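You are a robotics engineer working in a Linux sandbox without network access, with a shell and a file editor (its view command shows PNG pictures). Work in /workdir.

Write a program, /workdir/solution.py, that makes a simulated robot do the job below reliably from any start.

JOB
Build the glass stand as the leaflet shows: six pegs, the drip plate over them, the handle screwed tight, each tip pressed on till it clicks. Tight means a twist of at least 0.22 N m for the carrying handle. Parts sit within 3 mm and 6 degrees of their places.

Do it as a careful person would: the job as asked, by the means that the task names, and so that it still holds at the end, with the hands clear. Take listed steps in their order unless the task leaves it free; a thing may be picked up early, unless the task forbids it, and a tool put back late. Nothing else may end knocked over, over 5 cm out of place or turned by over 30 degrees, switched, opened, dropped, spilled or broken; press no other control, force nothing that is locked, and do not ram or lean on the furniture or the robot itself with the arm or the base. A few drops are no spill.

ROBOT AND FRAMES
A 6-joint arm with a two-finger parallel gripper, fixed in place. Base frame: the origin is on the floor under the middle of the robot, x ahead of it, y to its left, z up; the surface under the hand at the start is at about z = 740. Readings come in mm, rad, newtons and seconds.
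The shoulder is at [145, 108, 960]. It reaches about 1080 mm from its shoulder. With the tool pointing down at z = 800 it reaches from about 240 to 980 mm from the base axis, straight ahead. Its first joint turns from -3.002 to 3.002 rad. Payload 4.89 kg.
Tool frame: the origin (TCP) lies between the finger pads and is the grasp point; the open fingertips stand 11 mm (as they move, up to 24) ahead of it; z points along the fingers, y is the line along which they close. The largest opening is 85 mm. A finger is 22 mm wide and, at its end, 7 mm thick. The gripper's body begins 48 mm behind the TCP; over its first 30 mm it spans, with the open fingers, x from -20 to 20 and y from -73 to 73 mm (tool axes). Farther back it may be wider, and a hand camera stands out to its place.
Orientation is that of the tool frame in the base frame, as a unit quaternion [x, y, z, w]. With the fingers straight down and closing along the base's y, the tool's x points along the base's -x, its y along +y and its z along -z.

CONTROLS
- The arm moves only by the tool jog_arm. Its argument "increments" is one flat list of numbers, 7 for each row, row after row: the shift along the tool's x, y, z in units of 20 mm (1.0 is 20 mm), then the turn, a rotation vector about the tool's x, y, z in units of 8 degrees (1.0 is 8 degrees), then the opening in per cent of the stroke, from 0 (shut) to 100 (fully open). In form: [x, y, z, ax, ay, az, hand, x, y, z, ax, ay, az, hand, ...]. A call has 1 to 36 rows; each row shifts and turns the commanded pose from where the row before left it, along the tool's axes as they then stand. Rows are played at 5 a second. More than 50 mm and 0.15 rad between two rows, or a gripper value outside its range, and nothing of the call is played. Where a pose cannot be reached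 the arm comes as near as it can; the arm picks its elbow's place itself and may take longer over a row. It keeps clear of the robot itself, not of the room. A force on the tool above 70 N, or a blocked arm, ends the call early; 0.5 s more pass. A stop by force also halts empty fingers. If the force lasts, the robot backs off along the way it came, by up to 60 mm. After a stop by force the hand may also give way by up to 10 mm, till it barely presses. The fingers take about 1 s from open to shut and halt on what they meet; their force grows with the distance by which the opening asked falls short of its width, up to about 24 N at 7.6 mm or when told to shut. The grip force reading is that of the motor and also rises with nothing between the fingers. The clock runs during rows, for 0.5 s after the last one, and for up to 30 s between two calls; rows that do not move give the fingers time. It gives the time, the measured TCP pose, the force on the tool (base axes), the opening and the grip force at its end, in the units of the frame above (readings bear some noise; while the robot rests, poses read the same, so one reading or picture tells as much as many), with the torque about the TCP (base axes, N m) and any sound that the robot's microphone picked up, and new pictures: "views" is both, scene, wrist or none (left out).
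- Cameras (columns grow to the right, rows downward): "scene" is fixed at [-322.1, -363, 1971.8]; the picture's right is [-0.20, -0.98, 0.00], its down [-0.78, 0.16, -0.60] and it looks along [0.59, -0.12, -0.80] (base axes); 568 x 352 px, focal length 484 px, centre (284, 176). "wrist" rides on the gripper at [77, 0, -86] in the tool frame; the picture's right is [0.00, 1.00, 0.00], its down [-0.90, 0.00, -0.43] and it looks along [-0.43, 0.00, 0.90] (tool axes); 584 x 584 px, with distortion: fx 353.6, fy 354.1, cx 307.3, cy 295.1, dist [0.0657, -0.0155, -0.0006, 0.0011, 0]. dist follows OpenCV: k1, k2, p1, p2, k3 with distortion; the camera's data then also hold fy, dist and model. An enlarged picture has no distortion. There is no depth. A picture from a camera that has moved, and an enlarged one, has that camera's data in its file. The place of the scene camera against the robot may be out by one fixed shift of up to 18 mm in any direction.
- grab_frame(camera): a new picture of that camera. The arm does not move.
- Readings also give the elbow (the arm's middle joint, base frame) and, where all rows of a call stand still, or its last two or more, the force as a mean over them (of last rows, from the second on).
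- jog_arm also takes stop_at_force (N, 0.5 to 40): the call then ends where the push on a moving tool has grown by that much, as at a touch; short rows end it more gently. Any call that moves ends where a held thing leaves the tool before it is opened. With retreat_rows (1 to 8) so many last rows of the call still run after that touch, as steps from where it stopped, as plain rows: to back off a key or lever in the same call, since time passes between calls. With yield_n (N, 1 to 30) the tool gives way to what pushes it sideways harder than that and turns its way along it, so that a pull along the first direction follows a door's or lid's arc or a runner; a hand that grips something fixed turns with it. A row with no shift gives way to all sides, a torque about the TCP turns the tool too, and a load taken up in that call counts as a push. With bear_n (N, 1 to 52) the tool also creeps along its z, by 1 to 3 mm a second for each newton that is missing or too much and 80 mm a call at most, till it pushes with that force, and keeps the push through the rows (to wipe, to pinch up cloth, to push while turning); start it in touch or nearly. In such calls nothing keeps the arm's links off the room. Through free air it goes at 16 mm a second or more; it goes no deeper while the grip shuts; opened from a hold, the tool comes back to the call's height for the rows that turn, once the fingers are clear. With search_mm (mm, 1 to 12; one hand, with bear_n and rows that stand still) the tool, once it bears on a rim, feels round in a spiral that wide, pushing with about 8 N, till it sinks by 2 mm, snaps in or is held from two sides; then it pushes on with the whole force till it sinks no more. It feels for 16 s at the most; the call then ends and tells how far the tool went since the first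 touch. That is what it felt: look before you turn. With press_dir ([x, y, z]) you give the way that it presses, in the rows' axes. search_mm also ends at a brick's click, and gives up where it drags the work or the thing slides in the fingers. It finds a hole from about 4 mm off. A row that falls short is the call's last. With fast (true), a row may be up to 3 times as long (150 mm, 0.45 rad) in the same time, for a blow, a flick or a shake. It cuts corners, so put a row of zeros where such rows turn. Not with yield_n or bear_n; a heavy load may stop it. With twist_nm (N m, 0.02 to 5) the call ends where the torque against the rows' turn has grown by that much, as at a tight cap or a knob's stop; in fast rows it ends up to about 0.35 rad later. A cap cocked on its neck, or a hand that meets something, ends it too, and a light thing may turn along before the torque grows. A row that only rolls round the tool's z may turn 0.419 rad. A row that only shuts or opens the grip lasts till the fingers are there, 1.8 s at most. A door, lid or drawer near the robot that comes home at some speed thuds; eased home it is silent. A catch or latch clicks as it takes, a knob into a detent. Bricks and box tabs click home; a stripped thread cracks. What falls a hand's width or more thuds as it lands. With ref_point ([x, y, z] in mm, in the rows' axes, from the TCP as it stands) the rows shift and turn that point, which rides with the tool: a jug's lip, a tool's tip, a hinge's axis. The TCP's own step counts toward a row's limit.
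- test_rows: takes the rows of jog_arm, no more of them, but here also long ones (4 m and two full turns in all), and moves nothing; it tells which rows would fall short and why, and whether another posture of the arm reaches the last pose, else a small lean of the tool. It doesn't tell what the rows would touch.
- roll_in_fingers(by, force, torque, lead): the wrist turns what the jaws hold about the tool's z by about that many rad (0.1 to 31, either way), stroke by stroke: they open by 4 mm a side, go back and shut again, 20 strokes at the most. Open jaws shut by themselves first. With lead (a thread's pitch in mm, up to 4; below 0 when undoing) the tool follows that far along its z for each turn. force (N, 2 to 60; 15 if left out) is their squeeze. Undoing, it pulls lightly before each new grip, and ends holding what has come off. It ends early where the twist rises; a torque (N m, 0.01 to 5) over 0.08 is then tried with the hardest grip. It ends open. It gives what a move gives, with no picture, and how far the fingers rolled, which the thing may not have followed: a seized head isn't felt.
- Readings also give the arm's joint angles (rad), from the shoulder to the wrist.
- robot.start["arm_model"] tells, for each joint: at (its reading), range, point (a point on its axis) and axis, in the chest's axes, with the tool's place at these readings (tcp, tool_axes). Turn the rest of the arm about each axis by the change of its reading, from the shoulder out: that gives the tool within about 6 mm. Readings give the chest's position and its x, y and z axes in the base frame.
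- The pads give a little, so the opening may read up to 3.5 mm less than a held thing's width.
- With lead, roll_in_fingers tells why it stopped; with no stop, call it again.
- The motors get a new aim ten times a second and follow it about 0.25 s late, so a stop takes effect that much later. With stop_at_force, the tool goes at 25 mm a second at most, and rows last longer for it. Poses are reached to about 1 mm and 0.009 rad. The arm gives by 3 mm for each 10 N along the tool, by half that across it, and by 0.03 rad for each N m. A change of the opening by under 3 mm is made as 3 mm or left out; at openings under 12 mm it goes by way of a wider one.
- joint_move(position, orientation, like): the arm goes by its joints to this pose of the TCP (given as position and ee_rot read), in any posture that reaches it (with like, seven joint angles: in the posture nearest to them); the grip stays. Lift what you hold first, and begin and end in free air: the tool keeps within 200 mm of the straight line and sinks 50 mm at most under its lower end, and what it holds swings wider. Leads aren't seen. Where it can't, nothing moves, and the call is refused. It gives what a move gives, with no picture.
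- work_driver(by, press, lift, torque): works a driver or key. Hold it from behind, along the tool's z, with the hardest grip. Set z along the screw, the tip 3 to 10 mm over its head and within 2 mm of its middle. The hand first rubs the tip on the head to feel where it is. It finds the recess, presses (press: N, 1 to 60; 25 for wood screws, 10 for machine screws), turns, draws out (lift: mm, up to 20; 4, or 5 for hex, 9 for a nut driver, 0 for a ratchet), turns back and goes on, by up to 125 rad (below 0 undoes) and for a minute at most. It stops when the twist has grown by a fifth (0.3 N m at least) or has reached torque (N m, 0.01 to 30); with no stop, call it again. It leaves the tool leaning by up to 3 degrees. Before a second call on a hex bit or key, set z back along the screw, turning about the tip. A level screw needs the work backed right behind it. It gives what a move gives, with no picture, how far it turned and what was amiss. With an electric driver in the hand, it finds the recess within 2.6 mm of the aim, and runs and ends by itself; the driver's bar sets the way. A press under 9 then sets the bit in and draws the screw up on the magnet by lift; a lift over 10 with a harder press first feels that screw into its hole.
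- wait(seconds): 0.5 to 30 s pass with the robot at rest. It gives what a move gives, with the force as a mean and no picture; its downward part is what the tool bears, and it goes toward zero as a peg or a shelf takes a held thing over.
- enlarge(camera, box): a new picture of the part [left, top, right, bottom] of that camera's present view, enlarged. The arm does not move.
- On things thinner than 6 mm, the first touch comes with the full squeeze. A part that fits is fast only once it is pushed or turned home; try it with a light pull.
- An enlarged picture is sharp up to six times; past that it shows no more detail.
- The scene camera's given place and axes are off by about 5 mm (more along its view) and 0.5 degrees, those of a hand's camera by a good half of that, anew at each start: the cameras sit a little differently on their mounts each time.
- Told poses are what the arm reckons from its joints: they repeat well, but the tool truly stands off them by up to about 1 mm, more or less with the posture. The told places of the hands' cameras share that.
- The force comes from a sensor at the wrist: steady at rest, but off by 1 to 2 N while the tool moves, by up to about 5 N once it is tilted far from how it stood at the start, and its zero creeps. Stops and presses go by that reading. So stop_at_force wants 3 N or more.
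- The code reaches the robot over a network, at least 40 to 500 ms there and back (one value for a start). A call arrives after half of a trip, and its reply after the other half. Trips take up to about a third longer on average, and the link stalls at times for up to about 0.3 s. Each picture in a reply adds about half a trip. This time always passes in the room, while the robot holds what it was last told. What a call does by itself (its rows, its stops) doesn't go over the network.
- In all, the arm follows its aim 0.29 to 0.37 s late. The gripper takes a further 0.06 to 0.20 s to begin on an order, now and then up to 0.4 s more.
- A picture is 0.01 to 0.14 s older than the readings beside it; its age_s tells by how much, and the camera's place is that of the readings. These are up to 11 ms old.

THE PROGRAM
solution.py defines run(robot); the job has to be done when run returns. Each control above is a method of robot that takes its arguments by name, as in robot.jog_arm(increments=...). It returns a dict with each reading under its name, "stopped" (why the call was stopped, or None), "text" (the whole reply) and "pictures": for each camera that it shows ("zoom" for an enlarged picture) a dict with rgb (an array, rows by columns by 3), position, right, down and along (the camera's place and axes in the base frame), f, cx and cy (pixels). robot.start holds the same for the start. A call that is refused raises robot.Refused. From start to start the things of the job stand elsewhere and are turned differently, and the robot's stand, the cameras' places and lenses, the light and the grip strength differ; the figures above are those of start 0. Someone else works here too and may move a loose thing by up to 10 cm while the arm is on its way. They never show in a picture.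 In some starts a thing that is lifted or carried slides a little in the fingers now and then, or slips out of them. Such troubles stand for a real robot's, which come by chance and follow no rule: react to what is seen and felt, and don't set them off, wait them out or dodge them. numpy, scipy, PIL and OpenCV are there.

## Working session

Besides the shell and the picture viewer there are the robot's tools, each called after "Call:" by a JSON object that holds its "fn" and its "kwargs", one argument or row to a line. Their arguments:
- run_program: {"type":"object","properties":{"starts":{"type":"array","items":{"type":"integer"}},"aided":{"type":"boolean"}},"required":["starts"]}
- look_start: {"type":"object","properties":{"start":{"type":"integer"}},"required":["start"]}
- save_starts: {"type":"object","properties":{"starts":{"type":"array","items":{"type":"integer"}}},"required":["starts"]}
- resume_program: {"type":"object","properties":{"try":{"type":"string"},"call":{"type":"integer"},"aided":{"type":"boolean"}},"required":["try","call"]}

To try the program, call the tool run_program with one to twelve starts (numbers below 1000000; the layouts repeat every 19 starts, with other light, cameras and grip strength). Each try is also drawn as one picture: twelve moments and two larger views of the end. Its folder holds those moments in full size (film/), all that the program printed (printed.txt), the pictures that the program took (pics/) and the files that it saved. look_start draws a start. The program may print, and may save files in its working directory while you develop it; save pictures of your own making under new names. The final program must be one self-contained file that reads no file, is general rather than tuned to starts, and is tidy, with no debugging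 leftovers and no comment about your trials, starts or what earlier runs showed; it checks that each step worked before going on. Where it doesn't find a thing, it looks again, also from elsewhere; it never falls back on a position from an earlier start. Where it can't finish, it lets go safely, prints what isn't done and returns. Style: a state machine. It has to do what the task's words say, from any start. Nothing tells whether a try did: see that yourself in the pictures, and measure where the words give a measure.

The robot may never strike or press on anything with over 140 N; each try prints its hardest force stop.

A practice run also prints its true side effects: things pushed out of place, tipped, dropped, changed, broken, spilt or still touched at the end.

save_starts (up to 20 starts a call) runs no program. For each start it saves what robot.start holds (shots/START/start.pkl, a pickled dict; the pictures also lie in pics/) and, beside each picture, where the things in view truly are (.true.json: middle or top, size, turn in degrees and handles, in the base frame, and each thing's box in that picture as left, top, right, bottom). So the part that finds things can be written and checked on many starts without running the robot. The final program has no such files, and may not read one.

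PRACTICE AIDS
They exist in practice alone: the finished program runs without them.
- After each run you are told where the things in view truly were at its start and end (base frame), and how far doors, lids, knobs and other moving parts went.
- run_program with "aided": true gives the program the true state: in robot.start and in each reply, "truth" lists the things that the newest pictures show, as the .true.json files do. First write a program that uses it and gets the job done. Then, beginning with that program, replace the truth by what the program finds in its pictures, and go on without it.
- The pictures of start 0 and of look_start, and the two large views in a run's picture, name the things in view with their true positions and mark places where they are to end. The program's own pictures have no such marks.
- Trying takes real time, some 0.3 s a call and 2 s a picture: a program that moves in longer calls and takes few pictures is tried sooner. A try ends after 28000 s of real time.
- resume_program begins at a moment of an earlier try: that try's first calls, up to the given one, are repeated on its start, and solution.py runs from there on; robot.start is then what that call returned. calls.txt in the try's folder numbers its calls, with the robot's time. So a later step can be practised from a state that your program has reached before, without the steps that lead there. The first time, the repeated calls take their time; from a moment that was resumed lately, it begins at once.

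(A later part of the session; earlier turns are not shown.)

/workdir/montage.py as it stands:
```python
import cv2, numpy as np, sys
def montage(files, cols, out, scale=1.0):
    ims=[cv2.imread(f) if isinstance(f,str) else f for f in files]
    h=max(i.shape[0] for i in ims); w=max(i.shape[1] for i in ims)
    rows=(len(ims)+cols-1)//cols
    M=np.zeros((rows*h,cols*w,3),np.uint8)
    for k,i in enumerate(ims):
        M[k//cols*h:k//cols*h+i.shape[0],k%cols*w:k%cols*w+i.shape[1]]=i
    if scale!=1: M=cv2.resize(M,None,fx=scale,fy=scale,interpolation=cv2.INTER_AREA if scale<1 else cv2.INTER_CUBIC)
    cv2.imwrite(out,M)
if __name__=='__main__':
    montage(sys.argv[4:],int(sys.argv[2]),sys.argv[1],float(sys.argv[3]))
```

View /workdir/m1.png

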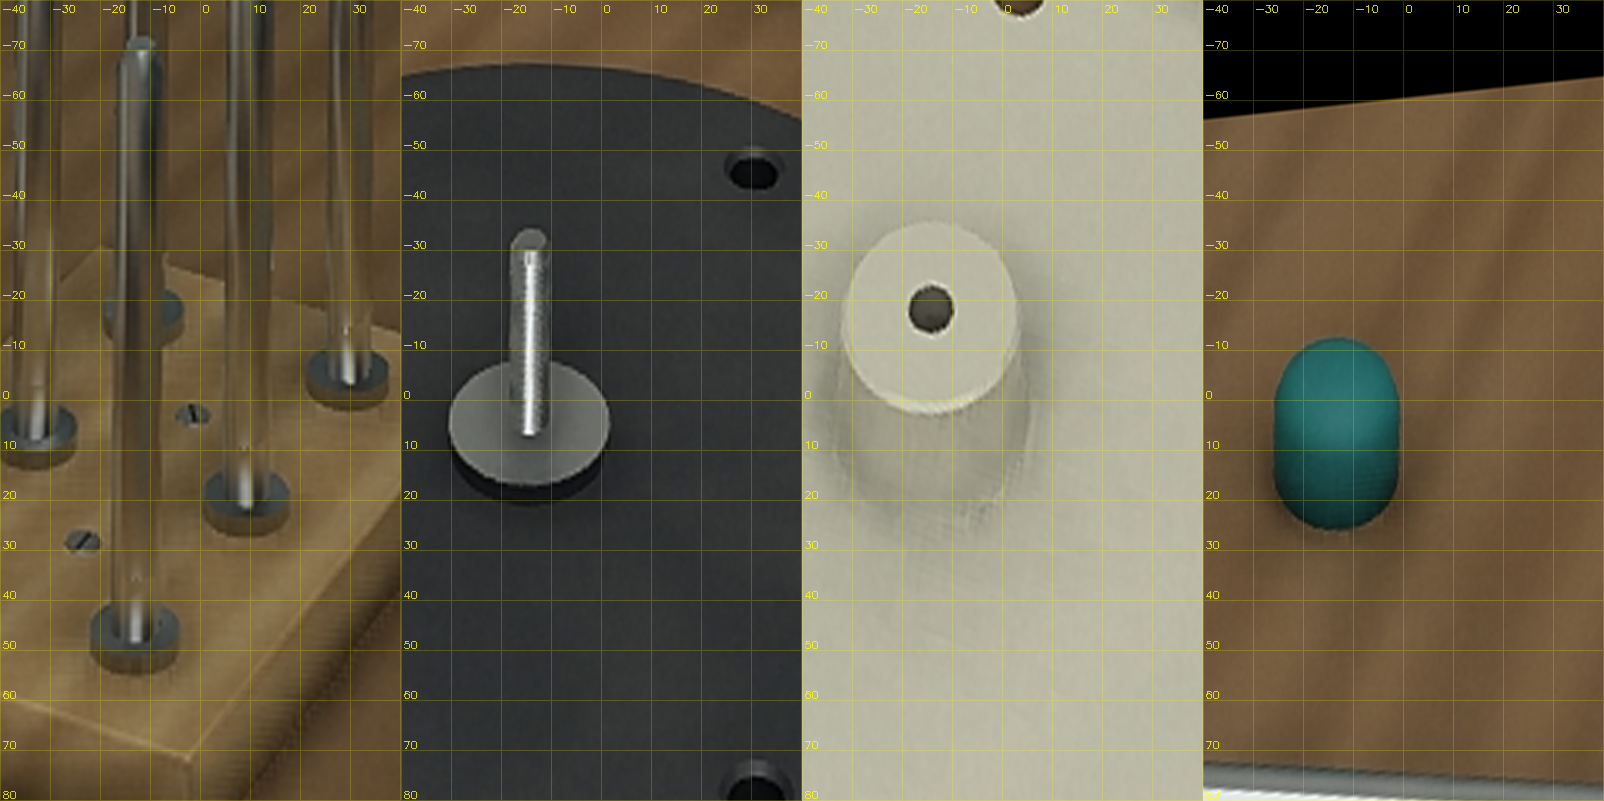

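View /workdir/m2.png

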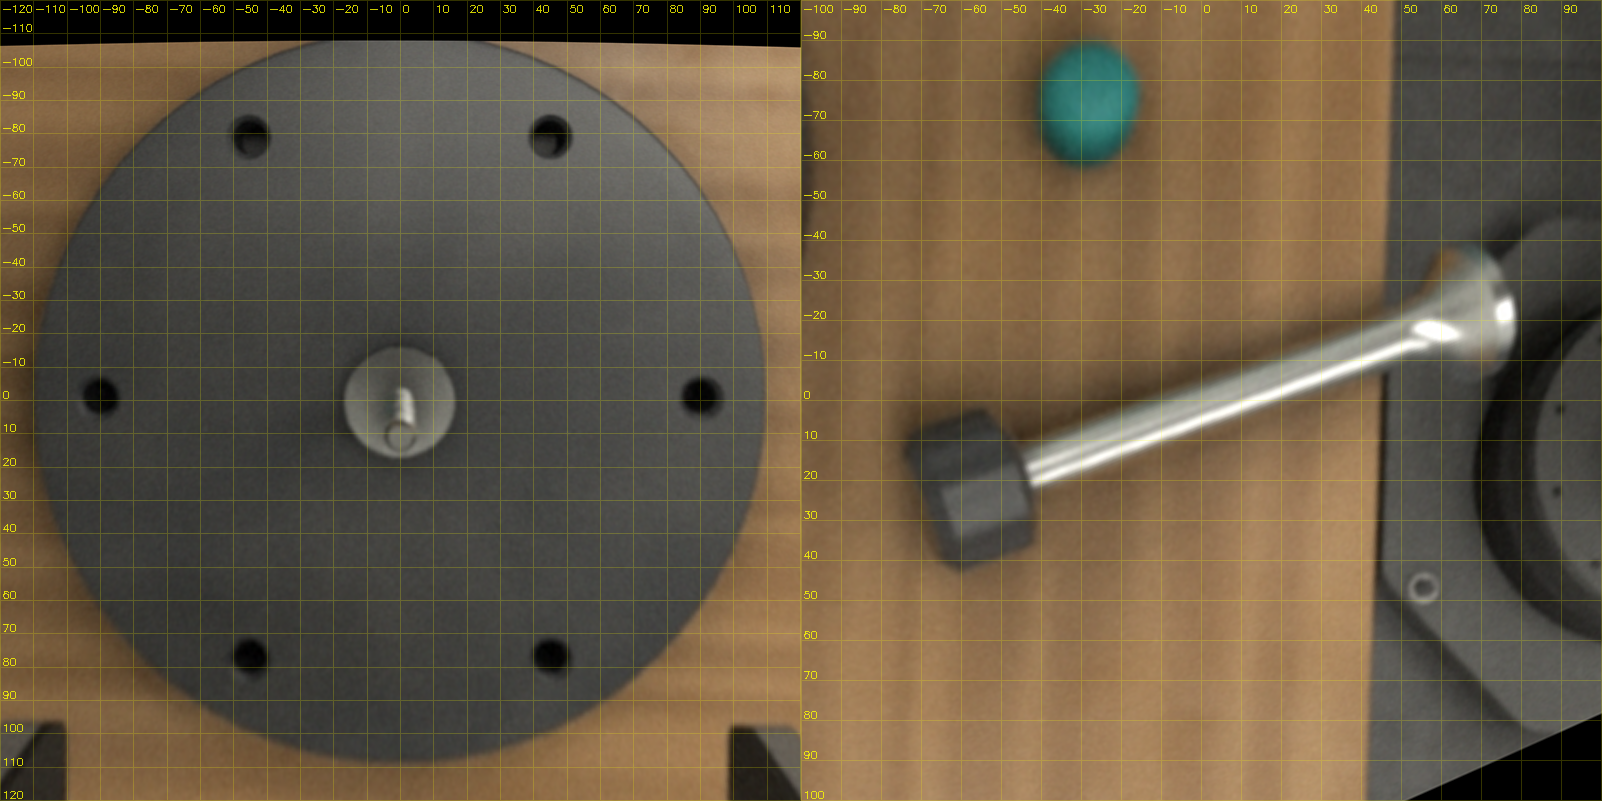

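```bash
cd /workdir; cat > lib1.py <<'E'
import numpy as np, cv2, math, time, pickle, os
from scipy.spatial.transform import Rotation as Rot
np.set_printoptions(suppress=True,precision=2,linewidth=200)
def ori(yaw,tilt=0.0):
    c,s=math.cos(yaw),math.sin(yaw)
    return np.array([[-c,-s,0],[-s,c,0],[0,0,-1.0]])@Rot.from_rotvec([0,tilt,0]).as_matrix()
class Arm:
    def __init__(s,robot):
        s.r=robot; s.take(robot.start); s.sync(); s.g=min(100,robot.start['grip_width']/0.85)
        if robot.start['gripper_force']>5: s.g=0
    def take(s,o):
        s.o=o; s.p=np.array(o['position'],float); s.R=Rot.from_quat(o['ee_rot']).as_matrix(); return o
    def sync(s):
        s.cp=s.p.copy(); s.cR=s.R.copy(); j1=s.o['joint angles'][0]
        y=math.atan2(-s.R[0,1],s.R[1,1]); s.yaw=j1+(y-j1+math.pi)%(2*math.pi)-math.pi
        M=ori(s.yaw).T@s.R; s.tilt=math.atan2(M[0,2],M[2,2])
    def rows(s,p=None,yaw=None,tilt=None,g=None,step=40,ang=0.14):
        p=s.cp if p is None else np.asarray(p,float); yaw=s.yaw if yaw is None else yaw; tilt=s.tilt if tilt is None else tilt
        if g is not None: s.g=g
        n=max(1,int(math.ceil(max(np.linalg.norm(p-s.cp)/step,math.hypot(yaw-s.yaw,tilt-s.tilt)/ang))))
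        out=[]; p0=s.cp
        for i in range(1,n+1):
            t=i/n; pi=p0+(p-p0)*t; Ri=ori(s.yaw+(yaw-s.yaw)*t,s.tilt+(tilt-s.tilt)*t)
            out.append(list(s.cR.T@(pi-s.cp)/20)+list(Rot.from_matrix(s.cR.T@Ri).as_rotvec()/math.radians(8))+[s.g])
            s.cp=pi; s.cR=Ri
        s.yaw=yaw; s.tilt=tilt
        return out
    def still(s,n=1,g=None):
        if g is not None: s.g=g
        return [[0]*6+[s.g]]*n
    def jog(s,rows,tag=None,**k):
        for i in range(0,len(rows),36):
            o=s.take(s.r.jog_arm(increments=[float(x) for r in rows[i:i+36] for x in r],**k))
            if o['stopped']: break
        err=s.p-s.cp; rerr=Rot.from_matrix(s.R@s.cR.T).as_rotvec()*1000
        if tag or o['stopped']: s.rep(tag,f'err {err} {rerr}')
        if o['stopped'] or 'bear_n' in k or 'yield_n' in k or np.linalg.norm(err)>4: s.sync()
        return o
    def rep(s,tag,extra=''):
        o=s.o
        skip=('clock','position','ee_rot','contact_force','wrist_torque','grip_width','gripper_force','joint angles','elbow','chest','joints allow')
        print(f"[{o['clock']}] {tag}: p {s.p} F {o['contact_force']} T {o['wrist_torque']} w {o['grip_width']} gf {o['gripper_force']} {extra} |",' ; '.join(l for l in o['text'].split('\n') if not l.startswith(skip)))
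    def go(s,p=None,yaw=None,tilt=None,g=None,step=40,ang=0.14,hold=0,tag=None,**k):
        return s.jog(s.rows(p,yaw,tilt,g,step,ang)+s.still(hold),tag=tag,**k)
    def snap(s,name,cam='wrist',box=None):
        o=s.r.grab_frame(camera=cam) if box is None else s.r.enlarge(camera=cam,box=box)
        pic=o['pictures']['zoom' if box is not None else cam]
        pickle.dump(dict(pic=pic,p=s.p,R=s.R,truth=o.get('truth')),open(name+'.pkl','wb'))
        cv2.imwrite(name+'.png',pic['rgb'][...,::-1]); return o
    def zoom(s,name,P,half=50):
        sc=s.r.grab_frame(camera='scene')['pictures']['scene'] if not hasattr(s,'sc') else s.sc
        s.sc=sc
        d=np.asarray(P,float)-sc['position']; z=d@sc['along']
        u,v=sc['cx']+sc['f']*(d@sc['right'])/z,sc['cy']+sc['f']*(d@sc['down'])/z
        return s.snap(name,'scene',[int(max(0,u-half*1.6)),int(max(0,v-half)),int(min(567,u+half*1.6)),int(min(351,v+half))])
def things(o,name): return [t for t in o['truth'] if t['name']==name]
E
cat lib1.py > solution.py; cat >> solution.py <<'E'
def run(robot):
    a=Arm(robot)
    Y=math.radians(-45)
    B=np.array([564.3,-465.3,0.])
    holes=[B+90*np.array([math.cos(t),math.sin(t),0]) for t in np.radians(-135+60*np.arange(6))]
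    pegs=[np.array(t['centre'])*[1,1,0] for t in things(robot.start,'chrome peg')]
    offs=[(0,0),(1,0),(0,1.5),(2,0),(0,-2.5),(-3,0)]
    Z=lambda z:np.array([0,0,z])
    for k in range(6):
        a.jog(a.rows(a.cp*[1,1,0]+Z(1030))+a.rows(pegs[k]+Z(1030),Y,0,g=33)+a.rows(pegs[k]+Z(920))+a.rows(pegs[k]+Z(868),step=15),tag='at peg')
        if k==0: a.snap('atpeg')
        a.jog(a.still(2,g=0),tag='grip')
        a.go(pegs[k]+Z(895),step=8,hold=2,tag='lifted')
        if k<2: a.snap(f'held{k}'); a.zoom(f'heldz{k}',pegs[k]+Z(820),40)
        H=holes[k]+[*offs[k],0]
        a.jog(a.rows(pegs[k]+Z(1020))+a.rows(H+Z(1020))+a.rows(H+Z(890)),tag='over')
        if k<2: a.snap(f'over{k}'); a.zoom(f'overz{k}',H+Z(790),30)
        o=a.go(H+Z(864),step=3,stop_at_force=5,tag='down')
        a.jog(a.still(3),bear_n=12,search_mm=4,tag='search')
        a.jog(a.still(2,g=33),tag='open')
        a.go(a.cp+Z(60))
        o=a.snap(f'after{k}'); print(holes[k],things(o,'chrome peg')[k])
    a.go(B+Z(1000)); a.snap('allpegs')
E
```

```text
(no output)
```

Call:
{"fn": "run_program", "kwargs": {
  "starts": [2],
  "aided": true
}}

```text
start 2: the program ran to its end; ended at 198 s after 66 calls; force stops 0; side effects: none; picture: runs/005_start2/film.png
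truly, at the start (base frame, mm): chrome peg middle [434.0, -624.0, 813.0], turned -135.0 degrees; chrome peg middle [398.0, -660.0, 813.0], turned -135.0 degrees; chrome peg middle [363.0, -695.0, 813.0], turned -135.0 degrees; chrome peg middle [469.0, -660.0, 813.0], turned -135.0 degrees; chrome peg middle [434.0, -695.0, 813.0], turned -135.0 degrees; chrome peg middle [398.0, -730.0, 813.0], turned -135.0 degrees; drip plate middle [748.0, -276.0, 752.0], turned 139.0 degrees; carrying handle middle [457.0, -274.0, 752.0], turned -133.0 degrees; peg tip middle [425.0, -350.0, 750.0], turned -82.0 degrees; peg tip middle [296.0, -515.0, 750.0], turned -138.0 degrees; peg tip middle [302.0, -575.0, 750.0], turned 94.0 degrees; peg tip middle [353.0, -530.0, 750.0], turned 85.0 degrees; peg tip middle [424.0, -546.0, 750.0], turned -119.0 degrees; peg tip middle [265.0, -658.0, 750.0], turned -173.0 degrees
truly, at the end (base frame, mm): chrome peg middle [501.0, -529.0, 813.0], turned -121.0 degrees; chrome peg middle [588.0, -552.0, 813.0], turned -121.0 degrees; chrome peg middle [651.0, -488.0, 813.0], turned -123.0 degrees; chrome peg middle [628.0, -401.0, 813.0], turned -122.0 degrees; chrome peg middle [541.0, -378.0, 813.0], turned -135.0 degrees; chrome peg middle [477.0, -442.0, 813.0], turned -119.0 degrees; drip plate middle [748.0, -276.0, 752.0], turned 139.0 degrees; carrying handle middle [457.0, -274.0, 752.0], turned -133.0 degrees; peg tip middle [425.0, -350.0, 750.0], turned -82.0 degrees; peg tip middle [296.0, -515.0, 750.0], turned -138.0 degrees; peg tip middle [302.0, -575.0, 750.0], turned 94.0 degrees; peg tip middle [353.0, -530.0, 750.0], turned 85.0 degrees; peg tip middle [424.0, -546.0, 750.0], turned -119.0 degrees; peg tip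 middle [265.0, -658.0, 750.0], turned -173.0 degrees; glass stand base middle [564.0, -465.0, 771.0], turned -135.0 degrees; leaflet middle [726.0, -707.0, 873.0], turned -145.0 degrees
1] w 10.1 gf 39.3 err [-0.61  0.07 -3.  ] [0.45 6.31 3.97] | 
[152.8] down: p [ 540.  -380.6  882.1] F [-0.5, 0.1, 2.0] T [-0.04, -0.11, 0.0] w 10.1 gf 40.0 err [-1.01  0.27 18.1 ] [3.06 7.39 3.2 ] | stopped in row 4: the force on the tool changed by as much as was asked; the commanded pose now lies on the row's line, as far along as the tool got
[158.5] search: p [ 542.8 -380.5  865.2] F [-1.1, -0.6, 1.1] T [0.14, -0.01, 0.0] w 10.1 gf 40.1 err [  2.8   0.1 -16.9] [ 3.25 -7.84 -1.87] | mean force: [-0.51, 0.43, 7.35] ; the tool went since the first touch: [2.7, 0.2, -17.0] ; stopped in row 3: it sank and bears again, or is held from two sides; the commanded pose is now the measured one
[160.1] open: p [ 542.8 -380.5  865.2] F [-0.9, -0.8, 0.7] T [0.12, -0.12, 0.0] w 28.3 gf 0.1 err [0. 0. 0.] [0. 0. 0.] | mean force: [-0.9, -0.69, 0.69]
[ 541.01 -378.37    0.  ] {'name': 'chrome peg', 'centre': [541.0, -378.0, 813.0], 'size': [18.0, 18.0, 137.0], 'yaw': -135.0, 'tilt': 0, 'foot_top_z': [745.0, 882.0]}
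[166.0] at peg: p [ 398.4 -730.8  867. ] F [-0.3, -0.3, 0.9] T [0.05, -0.04, 0.01] w 28.3 gf 0.1 err [ 0.4 -0.8 -1. ] [0.77 1.85 3.97] | 
[167.8] grip: p [ 398.3 -730.9  866.8] F [-0.1, -0.2, 1.0] T [0.03, -0.01, 0.01] w 10.1 gf 39.8 err [ 0.3 -0.9 -1.2] [0.77 1.85 3.97] | mean force: [-0.22, -0.2, 0.99]
[169.7] lifted: p [ 398.3 -730.5  893.5] F [-0.5, -0.1, -0.4] T [0.01, -0.07, -0.02] w 10.1 gf 39.9 err [ 0.3 -0.5 -1.5] [0.77 1.85 3.97] | mean force: [-0.34, 0.04, -0.28]
[173.6] over: p [ 474.7 -443.1  889. ] F [-0.2, 0.4, 0.4] T [-0.06, -0.01, 0.03] w 10.1 gf 40.0 err [ 0.33 -1.09 -1.  ] [ 1.85 -0.77  3.97] | 
[176.2] down: p [ 475.3 -442.6  867. ] F [-0.1, 0.8, 0.7] T [-0.04, -0.08, 0.01] w 10.1 gf 40.0 err [ 0.93 -0.59  3.  ] [  4.33 -10.45   3.97] | stopped in row 9: the force on the tool changed by as much as was asked; the commanded pose now lies on the row's line, as far along as the tool got
[193.7] search: p [ 475.1 -442.7  866. ] F [3.8, 2.2, 6.9] T [0.16, -0.5, 0.0] w 9.7 gf 40.1 err [-0.2 -0.1 -1. ] [ -2.55  -1.06 -10.78] | mean force: [2.01, 2.1, 8.09] ; the tool went since the first touch: [-0.2, -0.2, -0.9]
[195.6] open: p [ 474.9 -442.7  866.1] F [-0.2, 0.3, 0.2] T [-0.05, -0.01, -0.01] w 28.3 gf 0.0 err [-0.2  0.   0.1] [ 2.93 -3.39 -2.6 ] | mean force: [-0.15, 0.23, 0.19]
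[ 477.37 -442.01    0.  ] {'name': 'chrome peg', 'centre': [477.0, -442.0, 813.0], 'size': [18.0, 18.0, 137.0], 'yaw': -119.0, 'tilt': 0, 'foot_top_z': [745.0, 882.0]}
```

```bash
cd /workdir/runs/005_start2; cat printed.txt | cut -c1-330 | head -42;  python3 ../../montage.py ../../m2.png 3 1 atpeg.png held0.png over0.png over1.png after1.png allpegs.png
```

```text
[4.3] at peg: p [ 434.3 -623.9  868.2] F [-0.8, 0.1, 1.1] T [-0.02, -0.09, 0.01] w 28.3 gf 0.1 err [0.3 0.1 0.2] [ 0.32 -4.46 -2.34] | 
[6.2] grip: p [ 434.4 -623.8  868.1] F [-0.8, 0.1, 1.0] T [-0.03, -0.09, 0.02] w 10.1 gf 39.7 err [0.4 0.2 0.1] [ 0.32 -4.46 -2.34] | mean force: [-0.84, 0.03, 1.14]
[8.1] lifted: p [ 434.5 -623.8  895.5] F [-0.5, 0.2, 0.1] T [-0.02, -0.06, 0.0] w 10.1 gf 39.5 err [0.5 0.2 0.5] [ 0.32 -4.46 -2.34] | mean force: [-0.47, 0.01, 0.08]
[11.4] over: p [ 501.  -528.5  890.3] F [-0.3, 0.0, 0.0] T [-0.01, -0.04, 0.02] w 10.1 gf 39.6 err [0.34 0.44 0.3 ] [ 0.32 -4.46 -2.34] | 
[14.4] down: p [ 501.1 -528.6  868. ] F [-0.1, -0.8, 1.0] T [0.09, 0.01, 0.03] w 10.1 gf 39.7 err [0.44 0.34 4.  ] [ 0.32 -4.46 -2.34] | stopped in row 9: the force on the tool changed by as much as was asked; the commanded pose now lies on the row's line, as far along as the tool got
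[31.7] search: p [ 500.5 -529.1  866.9] F [1.7, 0.2, 8.3] T [0.13, -0.13, -0.02] w 9.7 gf 39.6 err [-0.6 -0.5 -1.1] [-3.37 -2.93 -7.08] | mean force: [-0.58, -0.3, 7.88] ; the tool went since the first touch: [-0.5, -0.2, -1.0]
[33.7] open: p [ 500.6 -529.2  866.9] F [-0.2, -0.4, 0.1] T [0.05, -0.03, 0.01] w 28.3 gf 0.1 err [ 0.1 -0.1  0. ] [-0.01  0.01  2.62] | mean force: [-0.08, -0.51, 0.24]
[ 500.66 -528.94    0.  ] {'name': 'chrome peg', 'centre': [501.0, -529.0, 813.0], 'size': [18.0, 18.0, 137.0], 'yaw': -121.0, 'tilt': 0, 'foot_top_z': [745.0, 882.0]}
[38.7] at peg: p [ 398.2 -660.9  864.6] F [0.0, -0.4, 0.3] T [0.05, 0.01, 0.02] w 28.3 gf 0.0 err [ 0.2 -0.9 -3.4] [ 4.91  6.62 10.27] | 
[40.4] grip: p [ 398.2 -660.8  864.6] F [0.0, -0.2, 0.3] T [0.04, -0.02, 0.01] w 10.1 gf 40.2 err [ 0.2 -0.8 -3.4] [ 4.91  6.62 10.27] | mean force: [0.01, -0.35, 0.37]
[42.4] lifted: p [ 398.1 -660.9  891.9] F [-1.1, -1.0, -1.0] T [0.13, -0.17, -0.01] w 10.1 gf 39.6 err [ 0.1 -0.9 -3.1] [ 4.91  6.62 10.27] | mean force: [-1.03, -0.7, -0.83]
[46.1] over: p [ 588.5 -551.8  886. ] F [-0.6, 0.2, 0.8] T [-0.02, -0.09, 0.02] w 10.1 gf 39.7 err [-0.09  0.43 -4.  ] [ 4.91  6.62 10.27] | 
[48.7] down: p [ 588.4 -551.9  864.8] F [-0.3, -0.5, 1.3] T [0.01, -0.08, 0.02] w 10.1 gf 39.5 err [-0.19  0.33  0.8 ] [-0.84  0.82  0.  ] | 
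[66.0] search: p [ 588.9 -552.2  863.9] F [-0.8, 0.9, 8.5] T [0.14, 0.03, 0.0] w 9.7 gf 40.4 err [ 0.31  0.03 -0.1 ] [-1.94  3.44 -4.45] | mean force: [-0.53, 0.02, 7.86] ; the tool went since the first touch: [0.5, 0.0, -0.9]
[68.0] open: p [ 588.8 -552.1  864. ] F [-0.4, 0.1, 0.4] T [-0.03, -0.06, 0.02] w 28.3 gf 0.0 err [-0.1  0.1  0.1] [-2.61 -1.09  0.01] | mean force: [-0.34, 0.18, 0.5]
[ 587.59 -552.23    0.  ] {'name': 'chrome peg', 'centre': [588.0, -552.0, 813.0], 'size': [18.0, 18.0, 137.0], 'yaw': -121.0, 'tilt': 0, 'foot_top_z': [745.0, 882.0]}
[73.4] at peg: p [ 363.5 -696.9  867.8] F [-0.7, 0.3, 0.7] T [-0.05, -0.09, 0.01] w 28.3 gf 0.0 err [ 0.5 -1.9 -0.2] [0.77 1.85 7.67] | 
[75.1] grip: p [ 363.5 -696.9  867.7] F [-0.7, 0.6, 0.7] T [-0.08, -0.1, 0.01] w 10.1 gf 39.7 err [ 0.5 -1.9 -0.3] [0.77 1.85 7.67] | mean force: [-0.69, 0.34, 0.65]
[77.0] lifted: p [ 363.2 -696.7  894.7] F [-0.3, 0.2, 0.2] T [-0.03, -0.05, -0.02] w 10.1 gf 39.5 err [ 0.2 -1.7 -0.3] [0.77 1.85 7.67] | mean force: [-0.49, 0.05, 0.02]
[81.1] over: p [ 651.  -487.4  889.7] F [0.3, 0.6, -0.1] T [-0.09, 0.04, 0.01] w 10.1 gf 40.0 err [-0.23 -0.31 -0.3 ] [0.   0.   5.82] | 
[83.7] down: p [ 651.1 -488.   867.7] F [0.1, -0.7, 1.0] T [-0.04, -0.13, 0.01] w 10.1 gf 39.9 err [-0.13 -0.91  3.7 ] [-1.85  0.77  5.82] | stopped in row 9: the force on the tool changed by as much as was asked; the commanded pose now lies on the row's line, as far along as the tool got
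[101.0] search: p [ 650.4 -488.   866.6] F [2.1, 0.2, 7.5] T [-0.09, -0.26, -0.02] w 9.7 gf 39.7 err [-0.7  0.  -1.1] [ -1.95 -10.02 -10.76] | mean force: [0.04, -0.11, 7.8] ; the tool went since the first touch: [-0.4, -0.3, -1.0]
[103.0] open: p [ 650.5 -488.   866.7] F [-0.4, 0.4, 0.5] T [-0.07, -0.05, -0.01] w 28.3 gf 0.1 err [0.1 0.  0.1] [0. 0. 0.] | mean force: [-0.46, 0.42, 0.65]
[ 651.23 -488.59    0.  ] {'name': 'chrome peg', 'centre': [651.0, -488.0, 813.0], 'size': [18.0, 18.0, 137.0], 'yaw': -123.0, 'tilt': 0, 'foot_top_z': [745.0, 882.0]}
[108.4] at peg: p [ 468.8 -660.6  869.1] F [0.0, 0.1, 0.4] T [-0.03, 0.02, 0.02] w 28.3 gf 0.0 err [-0.2 -0.6  1.1] [-2.16  5.22  3.97] | 
[110.2] grip: p [ 468.8 -660.5  869.1] F [0.2, 0.4, 0.4] T [-0.01, -0.03, 0.02] w 10.1 gf 40.0 err [-0.2 -0.5  1.1] [-1.08  2.61  3.97] | mean force: [0.11, 0.23, 0.49]
[112.1] lifted: p [ 468.8 -660.5  896.4] F [-0.2, -0.2, 0.9] T [0.05, -0.02, -0.02] w 10.1 gf 39.6 err [-0.2 -0.5  1.4] [-2.16  5.22  3.97] | mean force: [-0.16, 0.13, 0.76]
[116.0] over: p [ 630.1 -401.8  889.4] F [-0.3, -0.5, 0.0] T [0.07, -0.04, 0.02] w 10.1 gf 39.8 err [ 0.16 -0.14 -0.6 ] [-2.16  5.22  3.97] | 
[118.6] down: p [ 629.6 -401.7  869. ] F [-0.5, 0.2, 0.7] T [-0.01, -0.03, 0.01] w 10.1 gf 40.0 err [-0.34 -0.04  5.  ] [-2.16  5.22  3.97] | stopped in row 9: the force on the tool changed by as much as was asked; the commanded pose now lies on the row's line, as far along as the tool got
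[135.9] search: p [ 629.2 -402.1  868.1] F [0.8, 0.2, 8.6] T [-0.08, -0.21, 0.0] w 9.7 gf 39.7 err [-0.4 -0.4 -0.9] [ -3.07  -7.41 -10.75] | mean force: [-0.79, 0.02, 8.15] ; the tool went since the first touch: [-0.2, -0.3, -0.9]
[137.8] open: p [ 629.  -402.   868.1] F [-0.3, 0.1, 0.7] T [-0.02, -0.04, 0.01] w 28.3 gf 0.1 err [-0.2  0.1  0. ] [0. 0. 0.] | mean force: [-0.36, 0.05, 0.79]
[ 627.94 -401.66    0.  ] {'name': 'chrome peg', 'centre': [628.0, -401.0, 813.0], 'size': [18.0, 18.0, 137.0], 'yaw': -122.0, 'tilt': 0, 'foot_top_z': [745.0, 882.0]}
[143.7] at peg: p [ 435.7 -696.5  865.1] F [-0.8, 0.4, 0.2] T [-0.07, -0.11, 0.0] w 28.3 gf 0.0 err [ 1.7 -1.5 -2.9] [-0.32  4.46  3.97] | 
[145.4] grip: p [ 435.7 -696.4  865. ] F [-0.9, 0.4, 0.4] T [-0.08, -0.13, 0.0] w 10.1 gf 39.9 err [ 1.7 -1.4 -3. ] [-0.32  4.46  3.97] | mean force: [-0.78, 0.41, 0.39]
[147.3] lifted: p [ 435.6 -696.   892.1] F [-0.1, -0.3, 0.4] T [0.04, -0.03, -0.03] w 10.1 gf 39.9 err [ 1.6 -1.  -2.9] [-0.32  4.46  3.97] | mean force: [-0.09, -0.17, 0.51]
[151.5] over: p [ 540.4 -380.8  887. ] F [-0.6, 0.5, 0.2] T [-0.07, -0.08, 0.01] w 10.1 gf 39.3 err [-0.61  0.07 -3.  ] [0.45 6.31 3.97] | 
[152.8] down: p [ 540.  -380.6  882.1] F [-0.5, 0.1, 2.0] T [-0.04, -0.11, 0.0] w 10.1 gf 40.0 err [-1.01  0.27 18.1 ] [3.06 7.39 3.2 ] | stopped in row 4: the force on the tool changed by as much as was asked; the commanded pose now lies on the row's line, as far along as the tool got
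[158.5] search: p [ 542.8 -380.5  865.2] F [-1.1, -0.6, 1.1] T [0.14, -0.01, 0.0] w 10.1 gf 40.1 err [  2.8   0.1 -16.9] [ 3.25 -7.84 -1.87] | mean force: [-0.51, 0.43, 7.35] ; the tool went since the first touch: [2.7, 0.2, -17.0] ; stopped in row 3: it sank and bears again, or is held from two sides; the commanded pose is now 
[160.1] open: p [ 542.8 -380.5  865.2] F [-0.9, -0.8, 0.7] T [0.12, -0.12, 0.0] w 28.3 gf 0.1 err [0. 0. 0.] [0. 0. 0.] | mean force: [-0.9, -0.69, 0.69]
[ 541.01 -378.37    0.  ] {'name': 'chrome peg', 'centre': [541.0, -378.0, 813.0], 'size': [18.0, 18.0, 137.0], 'yaw': -135.0, 'tilt': 0, 'foot_top_z': [745.0, 882.0]}
[166.0] at peg: p [ 398.4 -730.8  867. ] F [-0.3, -0.3, 0.9] T [0.05, -0.04, 0.01] w 28.3 gf 0.1 err [ 0.4 -0.8 -1. ] [0.77 1.85 3.97] | 
[167.8] grip: p [ 398.3 -730.9  866.8] F [-0.1, -0.2, 1.0] T [0.03, -0.01, 0.01] w 10.1 gf 39.8 err [ 0.3 -0.9 -1.2] [0.77 1.85 3.97] | mean force: [-0.22, -0.2, 0.99]
```

View /workdir/m2.png

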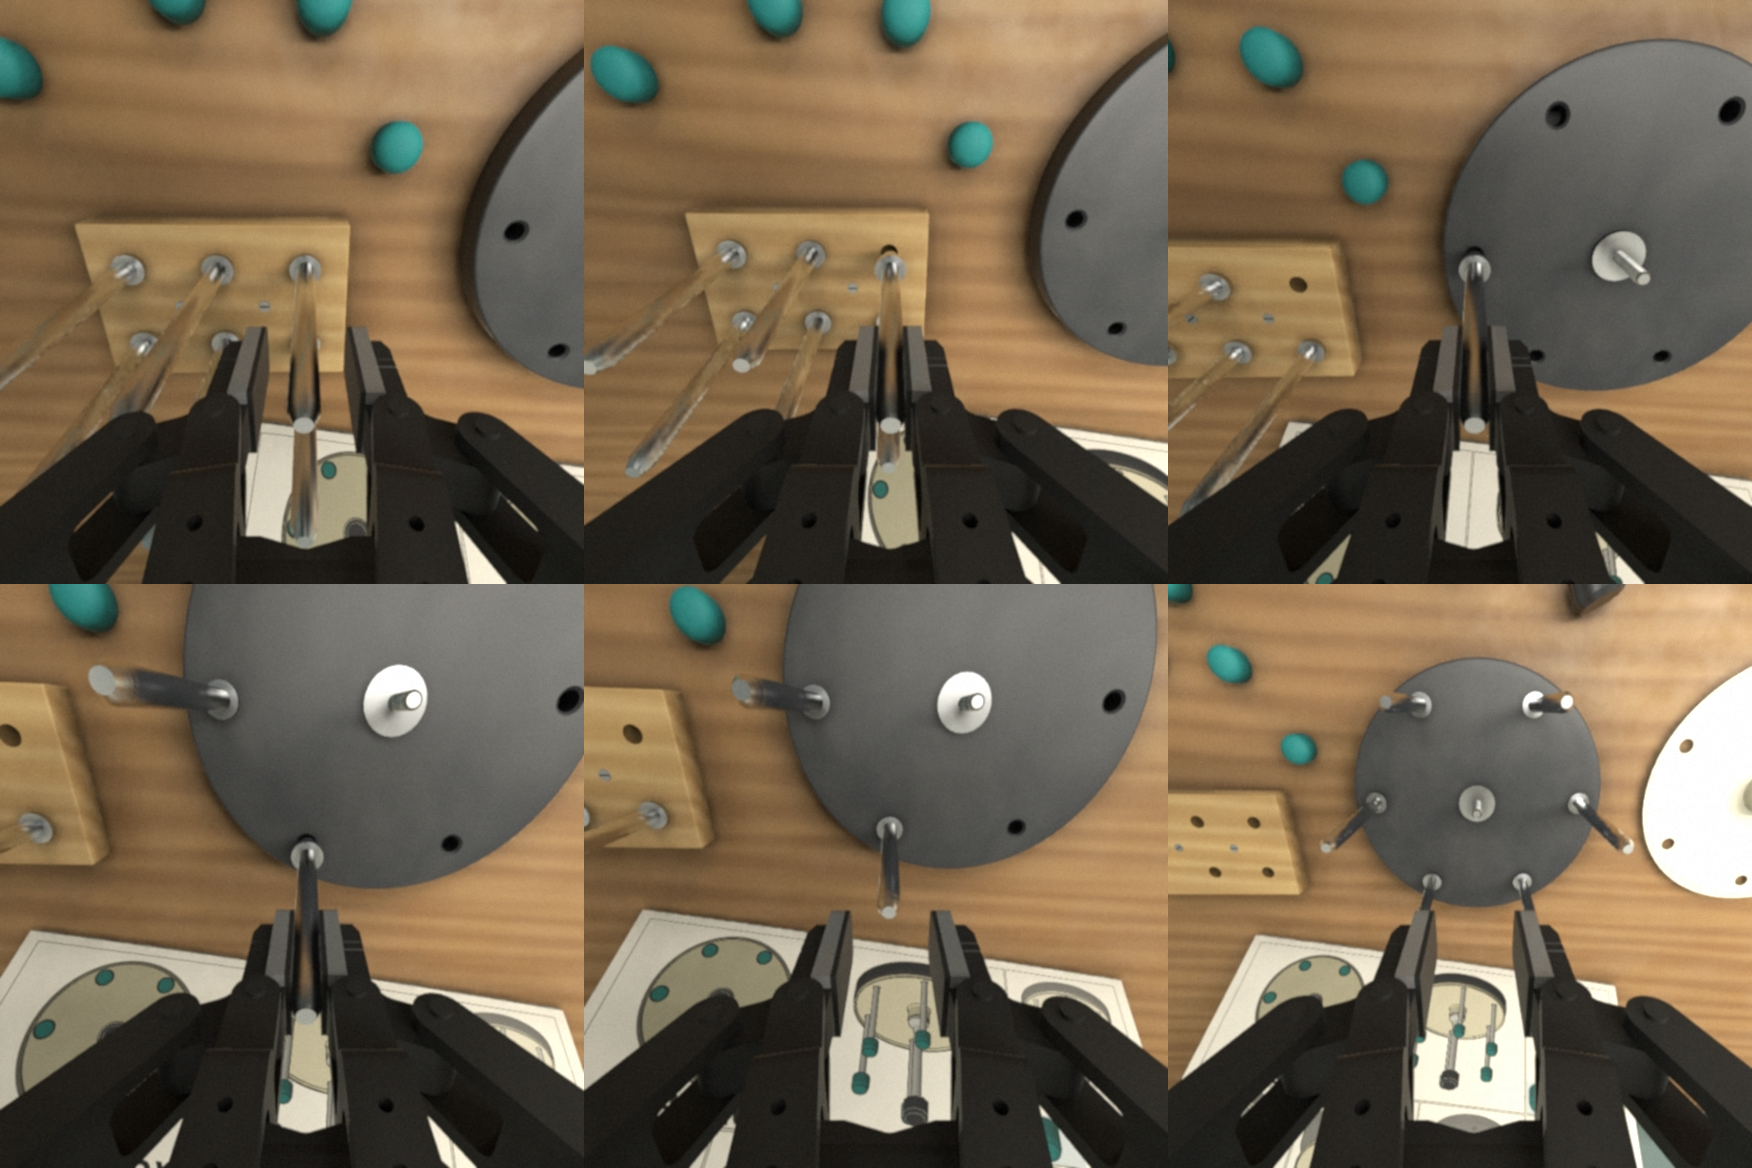

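```bash
cd /workdir; sed -i "s/or np.linalg.norm(err)>4: s.sync()/or np.linalg.norm(err)>1.5 or np.linalg.norm(rerr)>12: s.sync()/" lib1.py; cat lib1.py > solution.py; cat >> solution.py <<'E'
def run(robot):
    a=Arm(robot)
    Y=math.radians(-45)
    B=np.array([564.3,-465.3,0.])
    Z=lambda z:np.array([0,0,z])
    o=a.snap('s'); t=things(o,'drip plate')[0]; P=np.array(t['centre'])*[1,1,0]
    y=math.radians((t['yaw']+30+45+30)%60-30-45)
    a.go(P+Z(1000),y,0,g=100); a.go(P+Z(900)); a.snap('plate900')
    a.go(P+Z(810),g=70); a.snap('plate810')
    a.go(P+Z(769),step=10,tag='at hub'); a.snap('athub')
    a.jog(a.still(2,g=0),tag='grip')
    a.go(P+Z(800),step=8,hold=3,tag='lifted'); a.snap('pheld'); a.zoom('pheldz',P+Z(800),60)
    a.jog(a.rows(P+Z(940))+a.rows(B+Z(940),Y,step=30,ang=0.08)+a.rows(B+Z(917),step=10),tag='over'); o=a.snap('pover'); print(things(o,'drip plate')); a.zoom('poverz',B+Z(880),60)
    a.go(B+Z(895),step=3,stop_at_force=5,tag='down'); a.snap('pdown')
    a.go(B+Z(780),step=5,stop_at_force=8,tag='down2'); o=a.snap('pdown2'); print(things(o,'drip plate')); a.zoom('pdownz',B+Z(800),60)
    a.jog(a.still(2,g=60),tag='open')
    a.go(B+Z(1000)); o=a.snap('pdone'); print(things(o,'drip plate'));a.zoom('pdonez',B+Z(800),50)
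E
```

```text
(no output)
```

Call:
{"fn": "resume_program", "kwargs": {
  "try": "runs/005_start2",
  "call": 66,
  "aided": true
}}

```text
start 2: the program ran to its end; ended at 227 s after 25 calls; force stops 0; side effects: none; picture: runs/006_start2/film.png
truly, at the start (base frame, mm): chrome peg middle [434.0, -624.0, 813.0], turned -135.0 degrees; chrome peg middle [398.0, -660.0, 813.0], turned -135.0 degrees; chrome peg middle [363.0, -695.0, 813.0], turned -135.0 degrees; chrome peg middle [469.0, -660.0, 813.0], turned -135.0 degrees; chrome peg middle [434.0, -695.0, 813.0], turned -135.0 degrees; chrome peg middle [398.0, -730.0, 813.0], turned -135.0 degrees; drip plate middle [748.0, -276.0, 752.0], turned 139.0 degrees; carrying handle middle [457.0, -274.0, 752.0], turned -133.0 degrees; peg tip middle [425.0, -350.0, 750.0], turned -82.0 degrees; peg tip middle [296.0, -515.0, 750.0], turned -138.0 degrees; peg tip middle [302.0, -575.0, 750.0], turned 94.0 degrees; peg tip middle [353.0, -530.0, 750.0], turned 85.0 degrees; peg tip middle [424.0, -546.0, 750.0], turned -119.0 degrees; peg tip middle [265.0, -658.0, 750.0], turned -173.0 degrees
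truly, at the end (base frame, mm): chrome peg middle [501.0, -529.0, 813.0], turned -121.0 degrees; chrome peg middle [587.0, -552.0, 813.0], turned -121.0 degrees; chrome peg middle [651.0, -489.0, 813.0], turned -123.0 degrees; chrome peg middle [628.0, -401.0, 813.0], turned -122.0 degrees; chrome peg middle [541.0, -378.0, 813.0], turned -135.0 degrees; chrome peg middle [477.0, -442.0, 813.0], turned -119.0 degrees; drip plate middle [564.0, -466.0, 778.0], turned 165.0 degrees; carrying handle middle [457.0, -274.0, 752.0], turned -133.0 degrees; peg tip middle [425.0, -350.0, 750.0], turned -82.0 degrees; peg tip middle [296.0, -515.0, 750.0], turned -138.0 degrees; peg tip middle [302.0, -575.0, 750.0], turned 94.0 degrees; peg tip middle [353.0, -530.0, 750.0], turned 85.0 degrees; peg tip middle [424.0, -546.0, 750.0], turned -119.0 degrees; peg tip middle [265.0, -658.0, 750.0], turned -173.0 degrees; glass stand base middle [564.0, -465.0, 771.0], turned -135.0 degrees; leaflet middle [726.0, -707.0, 873.0], turned -145.0 degrees
[207.2] at hub: p [ 747.5 -276.   768.9] F [-0.2, 0.5, 0.7] T [-0.07, -0.03, 0.02] w 59.2 gf 0.2 err [-0.5  0.  -0.1] [0.69 4.42 3.8 ] | 
[209.0] grip: p [ 747.4 -275.9  769. ] F [-0.5, 0.1, 0.6] T [-0.02, -0.05, 0.01] w 35.9 gf 39.6 err [-0.6  0.1  0. ] [-0.47  2.79  3.8 ] | mean force: [-0.21, 0.5, 1.03]
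[211.1] lifted: p [ 747.6 -277.2  800.4] F [-0.3, 0.5, -1.6] T [-0.07, -0.03, -0.02] w 35.9 gf 39.5 err [-0.4 -1.2  0.4] [1.16 1.63 3.8 ] | mean force: [-0.29, 0.34, -1.67]
[215.4] over: p [ 563.9 -465.8  917. ] F [-0.9, 0.1, -0.6] T [-0.03, -0.13, 0.01] w 35.9 gf 39.6 err [-0.4 -0.5  0. ] [ 0.32 -4.46 -0.49] | 
[{'name': 'drip plate', 'centre': [564.0, -466.0, 900.0], 'size': [216.0, 216.0, 24.0], 'yaw': 165.0, 'tilt': 0, 'foot_top_z': [887.0, 913.0]}]
[218.0] down: p [ 564.4 -465.8  894.6] F [0.0, 0.6, -1.0] T [-0.09, 0.0, 0.02] w 35.9 gf 39.7 err [ 0.1 -0.5 -0.4] [ 0.32 -4.46 -0.49] | 
[223.2] down2: p [ 564.4 -466.2  794.7] F [0.4, 0.3, 0.2] T [-0.12, 0.02, 0.04] w 35.9 gf 40.5 err [ 0.1 -0.9 14.7] [-0.77 -1.85 -0.49] | stopped in row 23: the force on the tool changed by as much as was asked; the commanded pose now lies on the row's line, as far along as the tool got
[{'name': 'drip plate', 'centre': [564.0, -466.0, 778.0], 'size': [216.0, 216.0, 24.0], 'yaw': 165.0, 'tilt': 0, 'foot_top_z': [766.0, 790.0]}]
[225.0] open: p [ 564.4 -466.2  794.7] F [-0.1, 0.3, 0.5] T [-0.05, -0.01, 0.02] w 51.2 gf 0.1 err [0. 0. 0.] [-2.61 -1.08 -0.  ] | mean force: [-0.19, 0.54, 0.58]
[{'name': 'drip plate', 'centre': [564.0, -466.0, 778.0], 'size': [216.0, 216.0, 24.0], 'yaw': 165.0, 'tilt': 0, 'foot_top_z': [766.0, 790.0]}]
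```

```bash
cd /workdir/runs/006_start2; tail -3 calls.txt; python3 ../../montage.py ../../m2.png 3 1 plate900.png plate810.png athub.png pheld.png pover.png pdown.png pdown2.png pdone.png pdonez.png
```

```text
89 227.0 s jog_arm
90 227.0 s grab_frame
91 227.2 s enlarge
```

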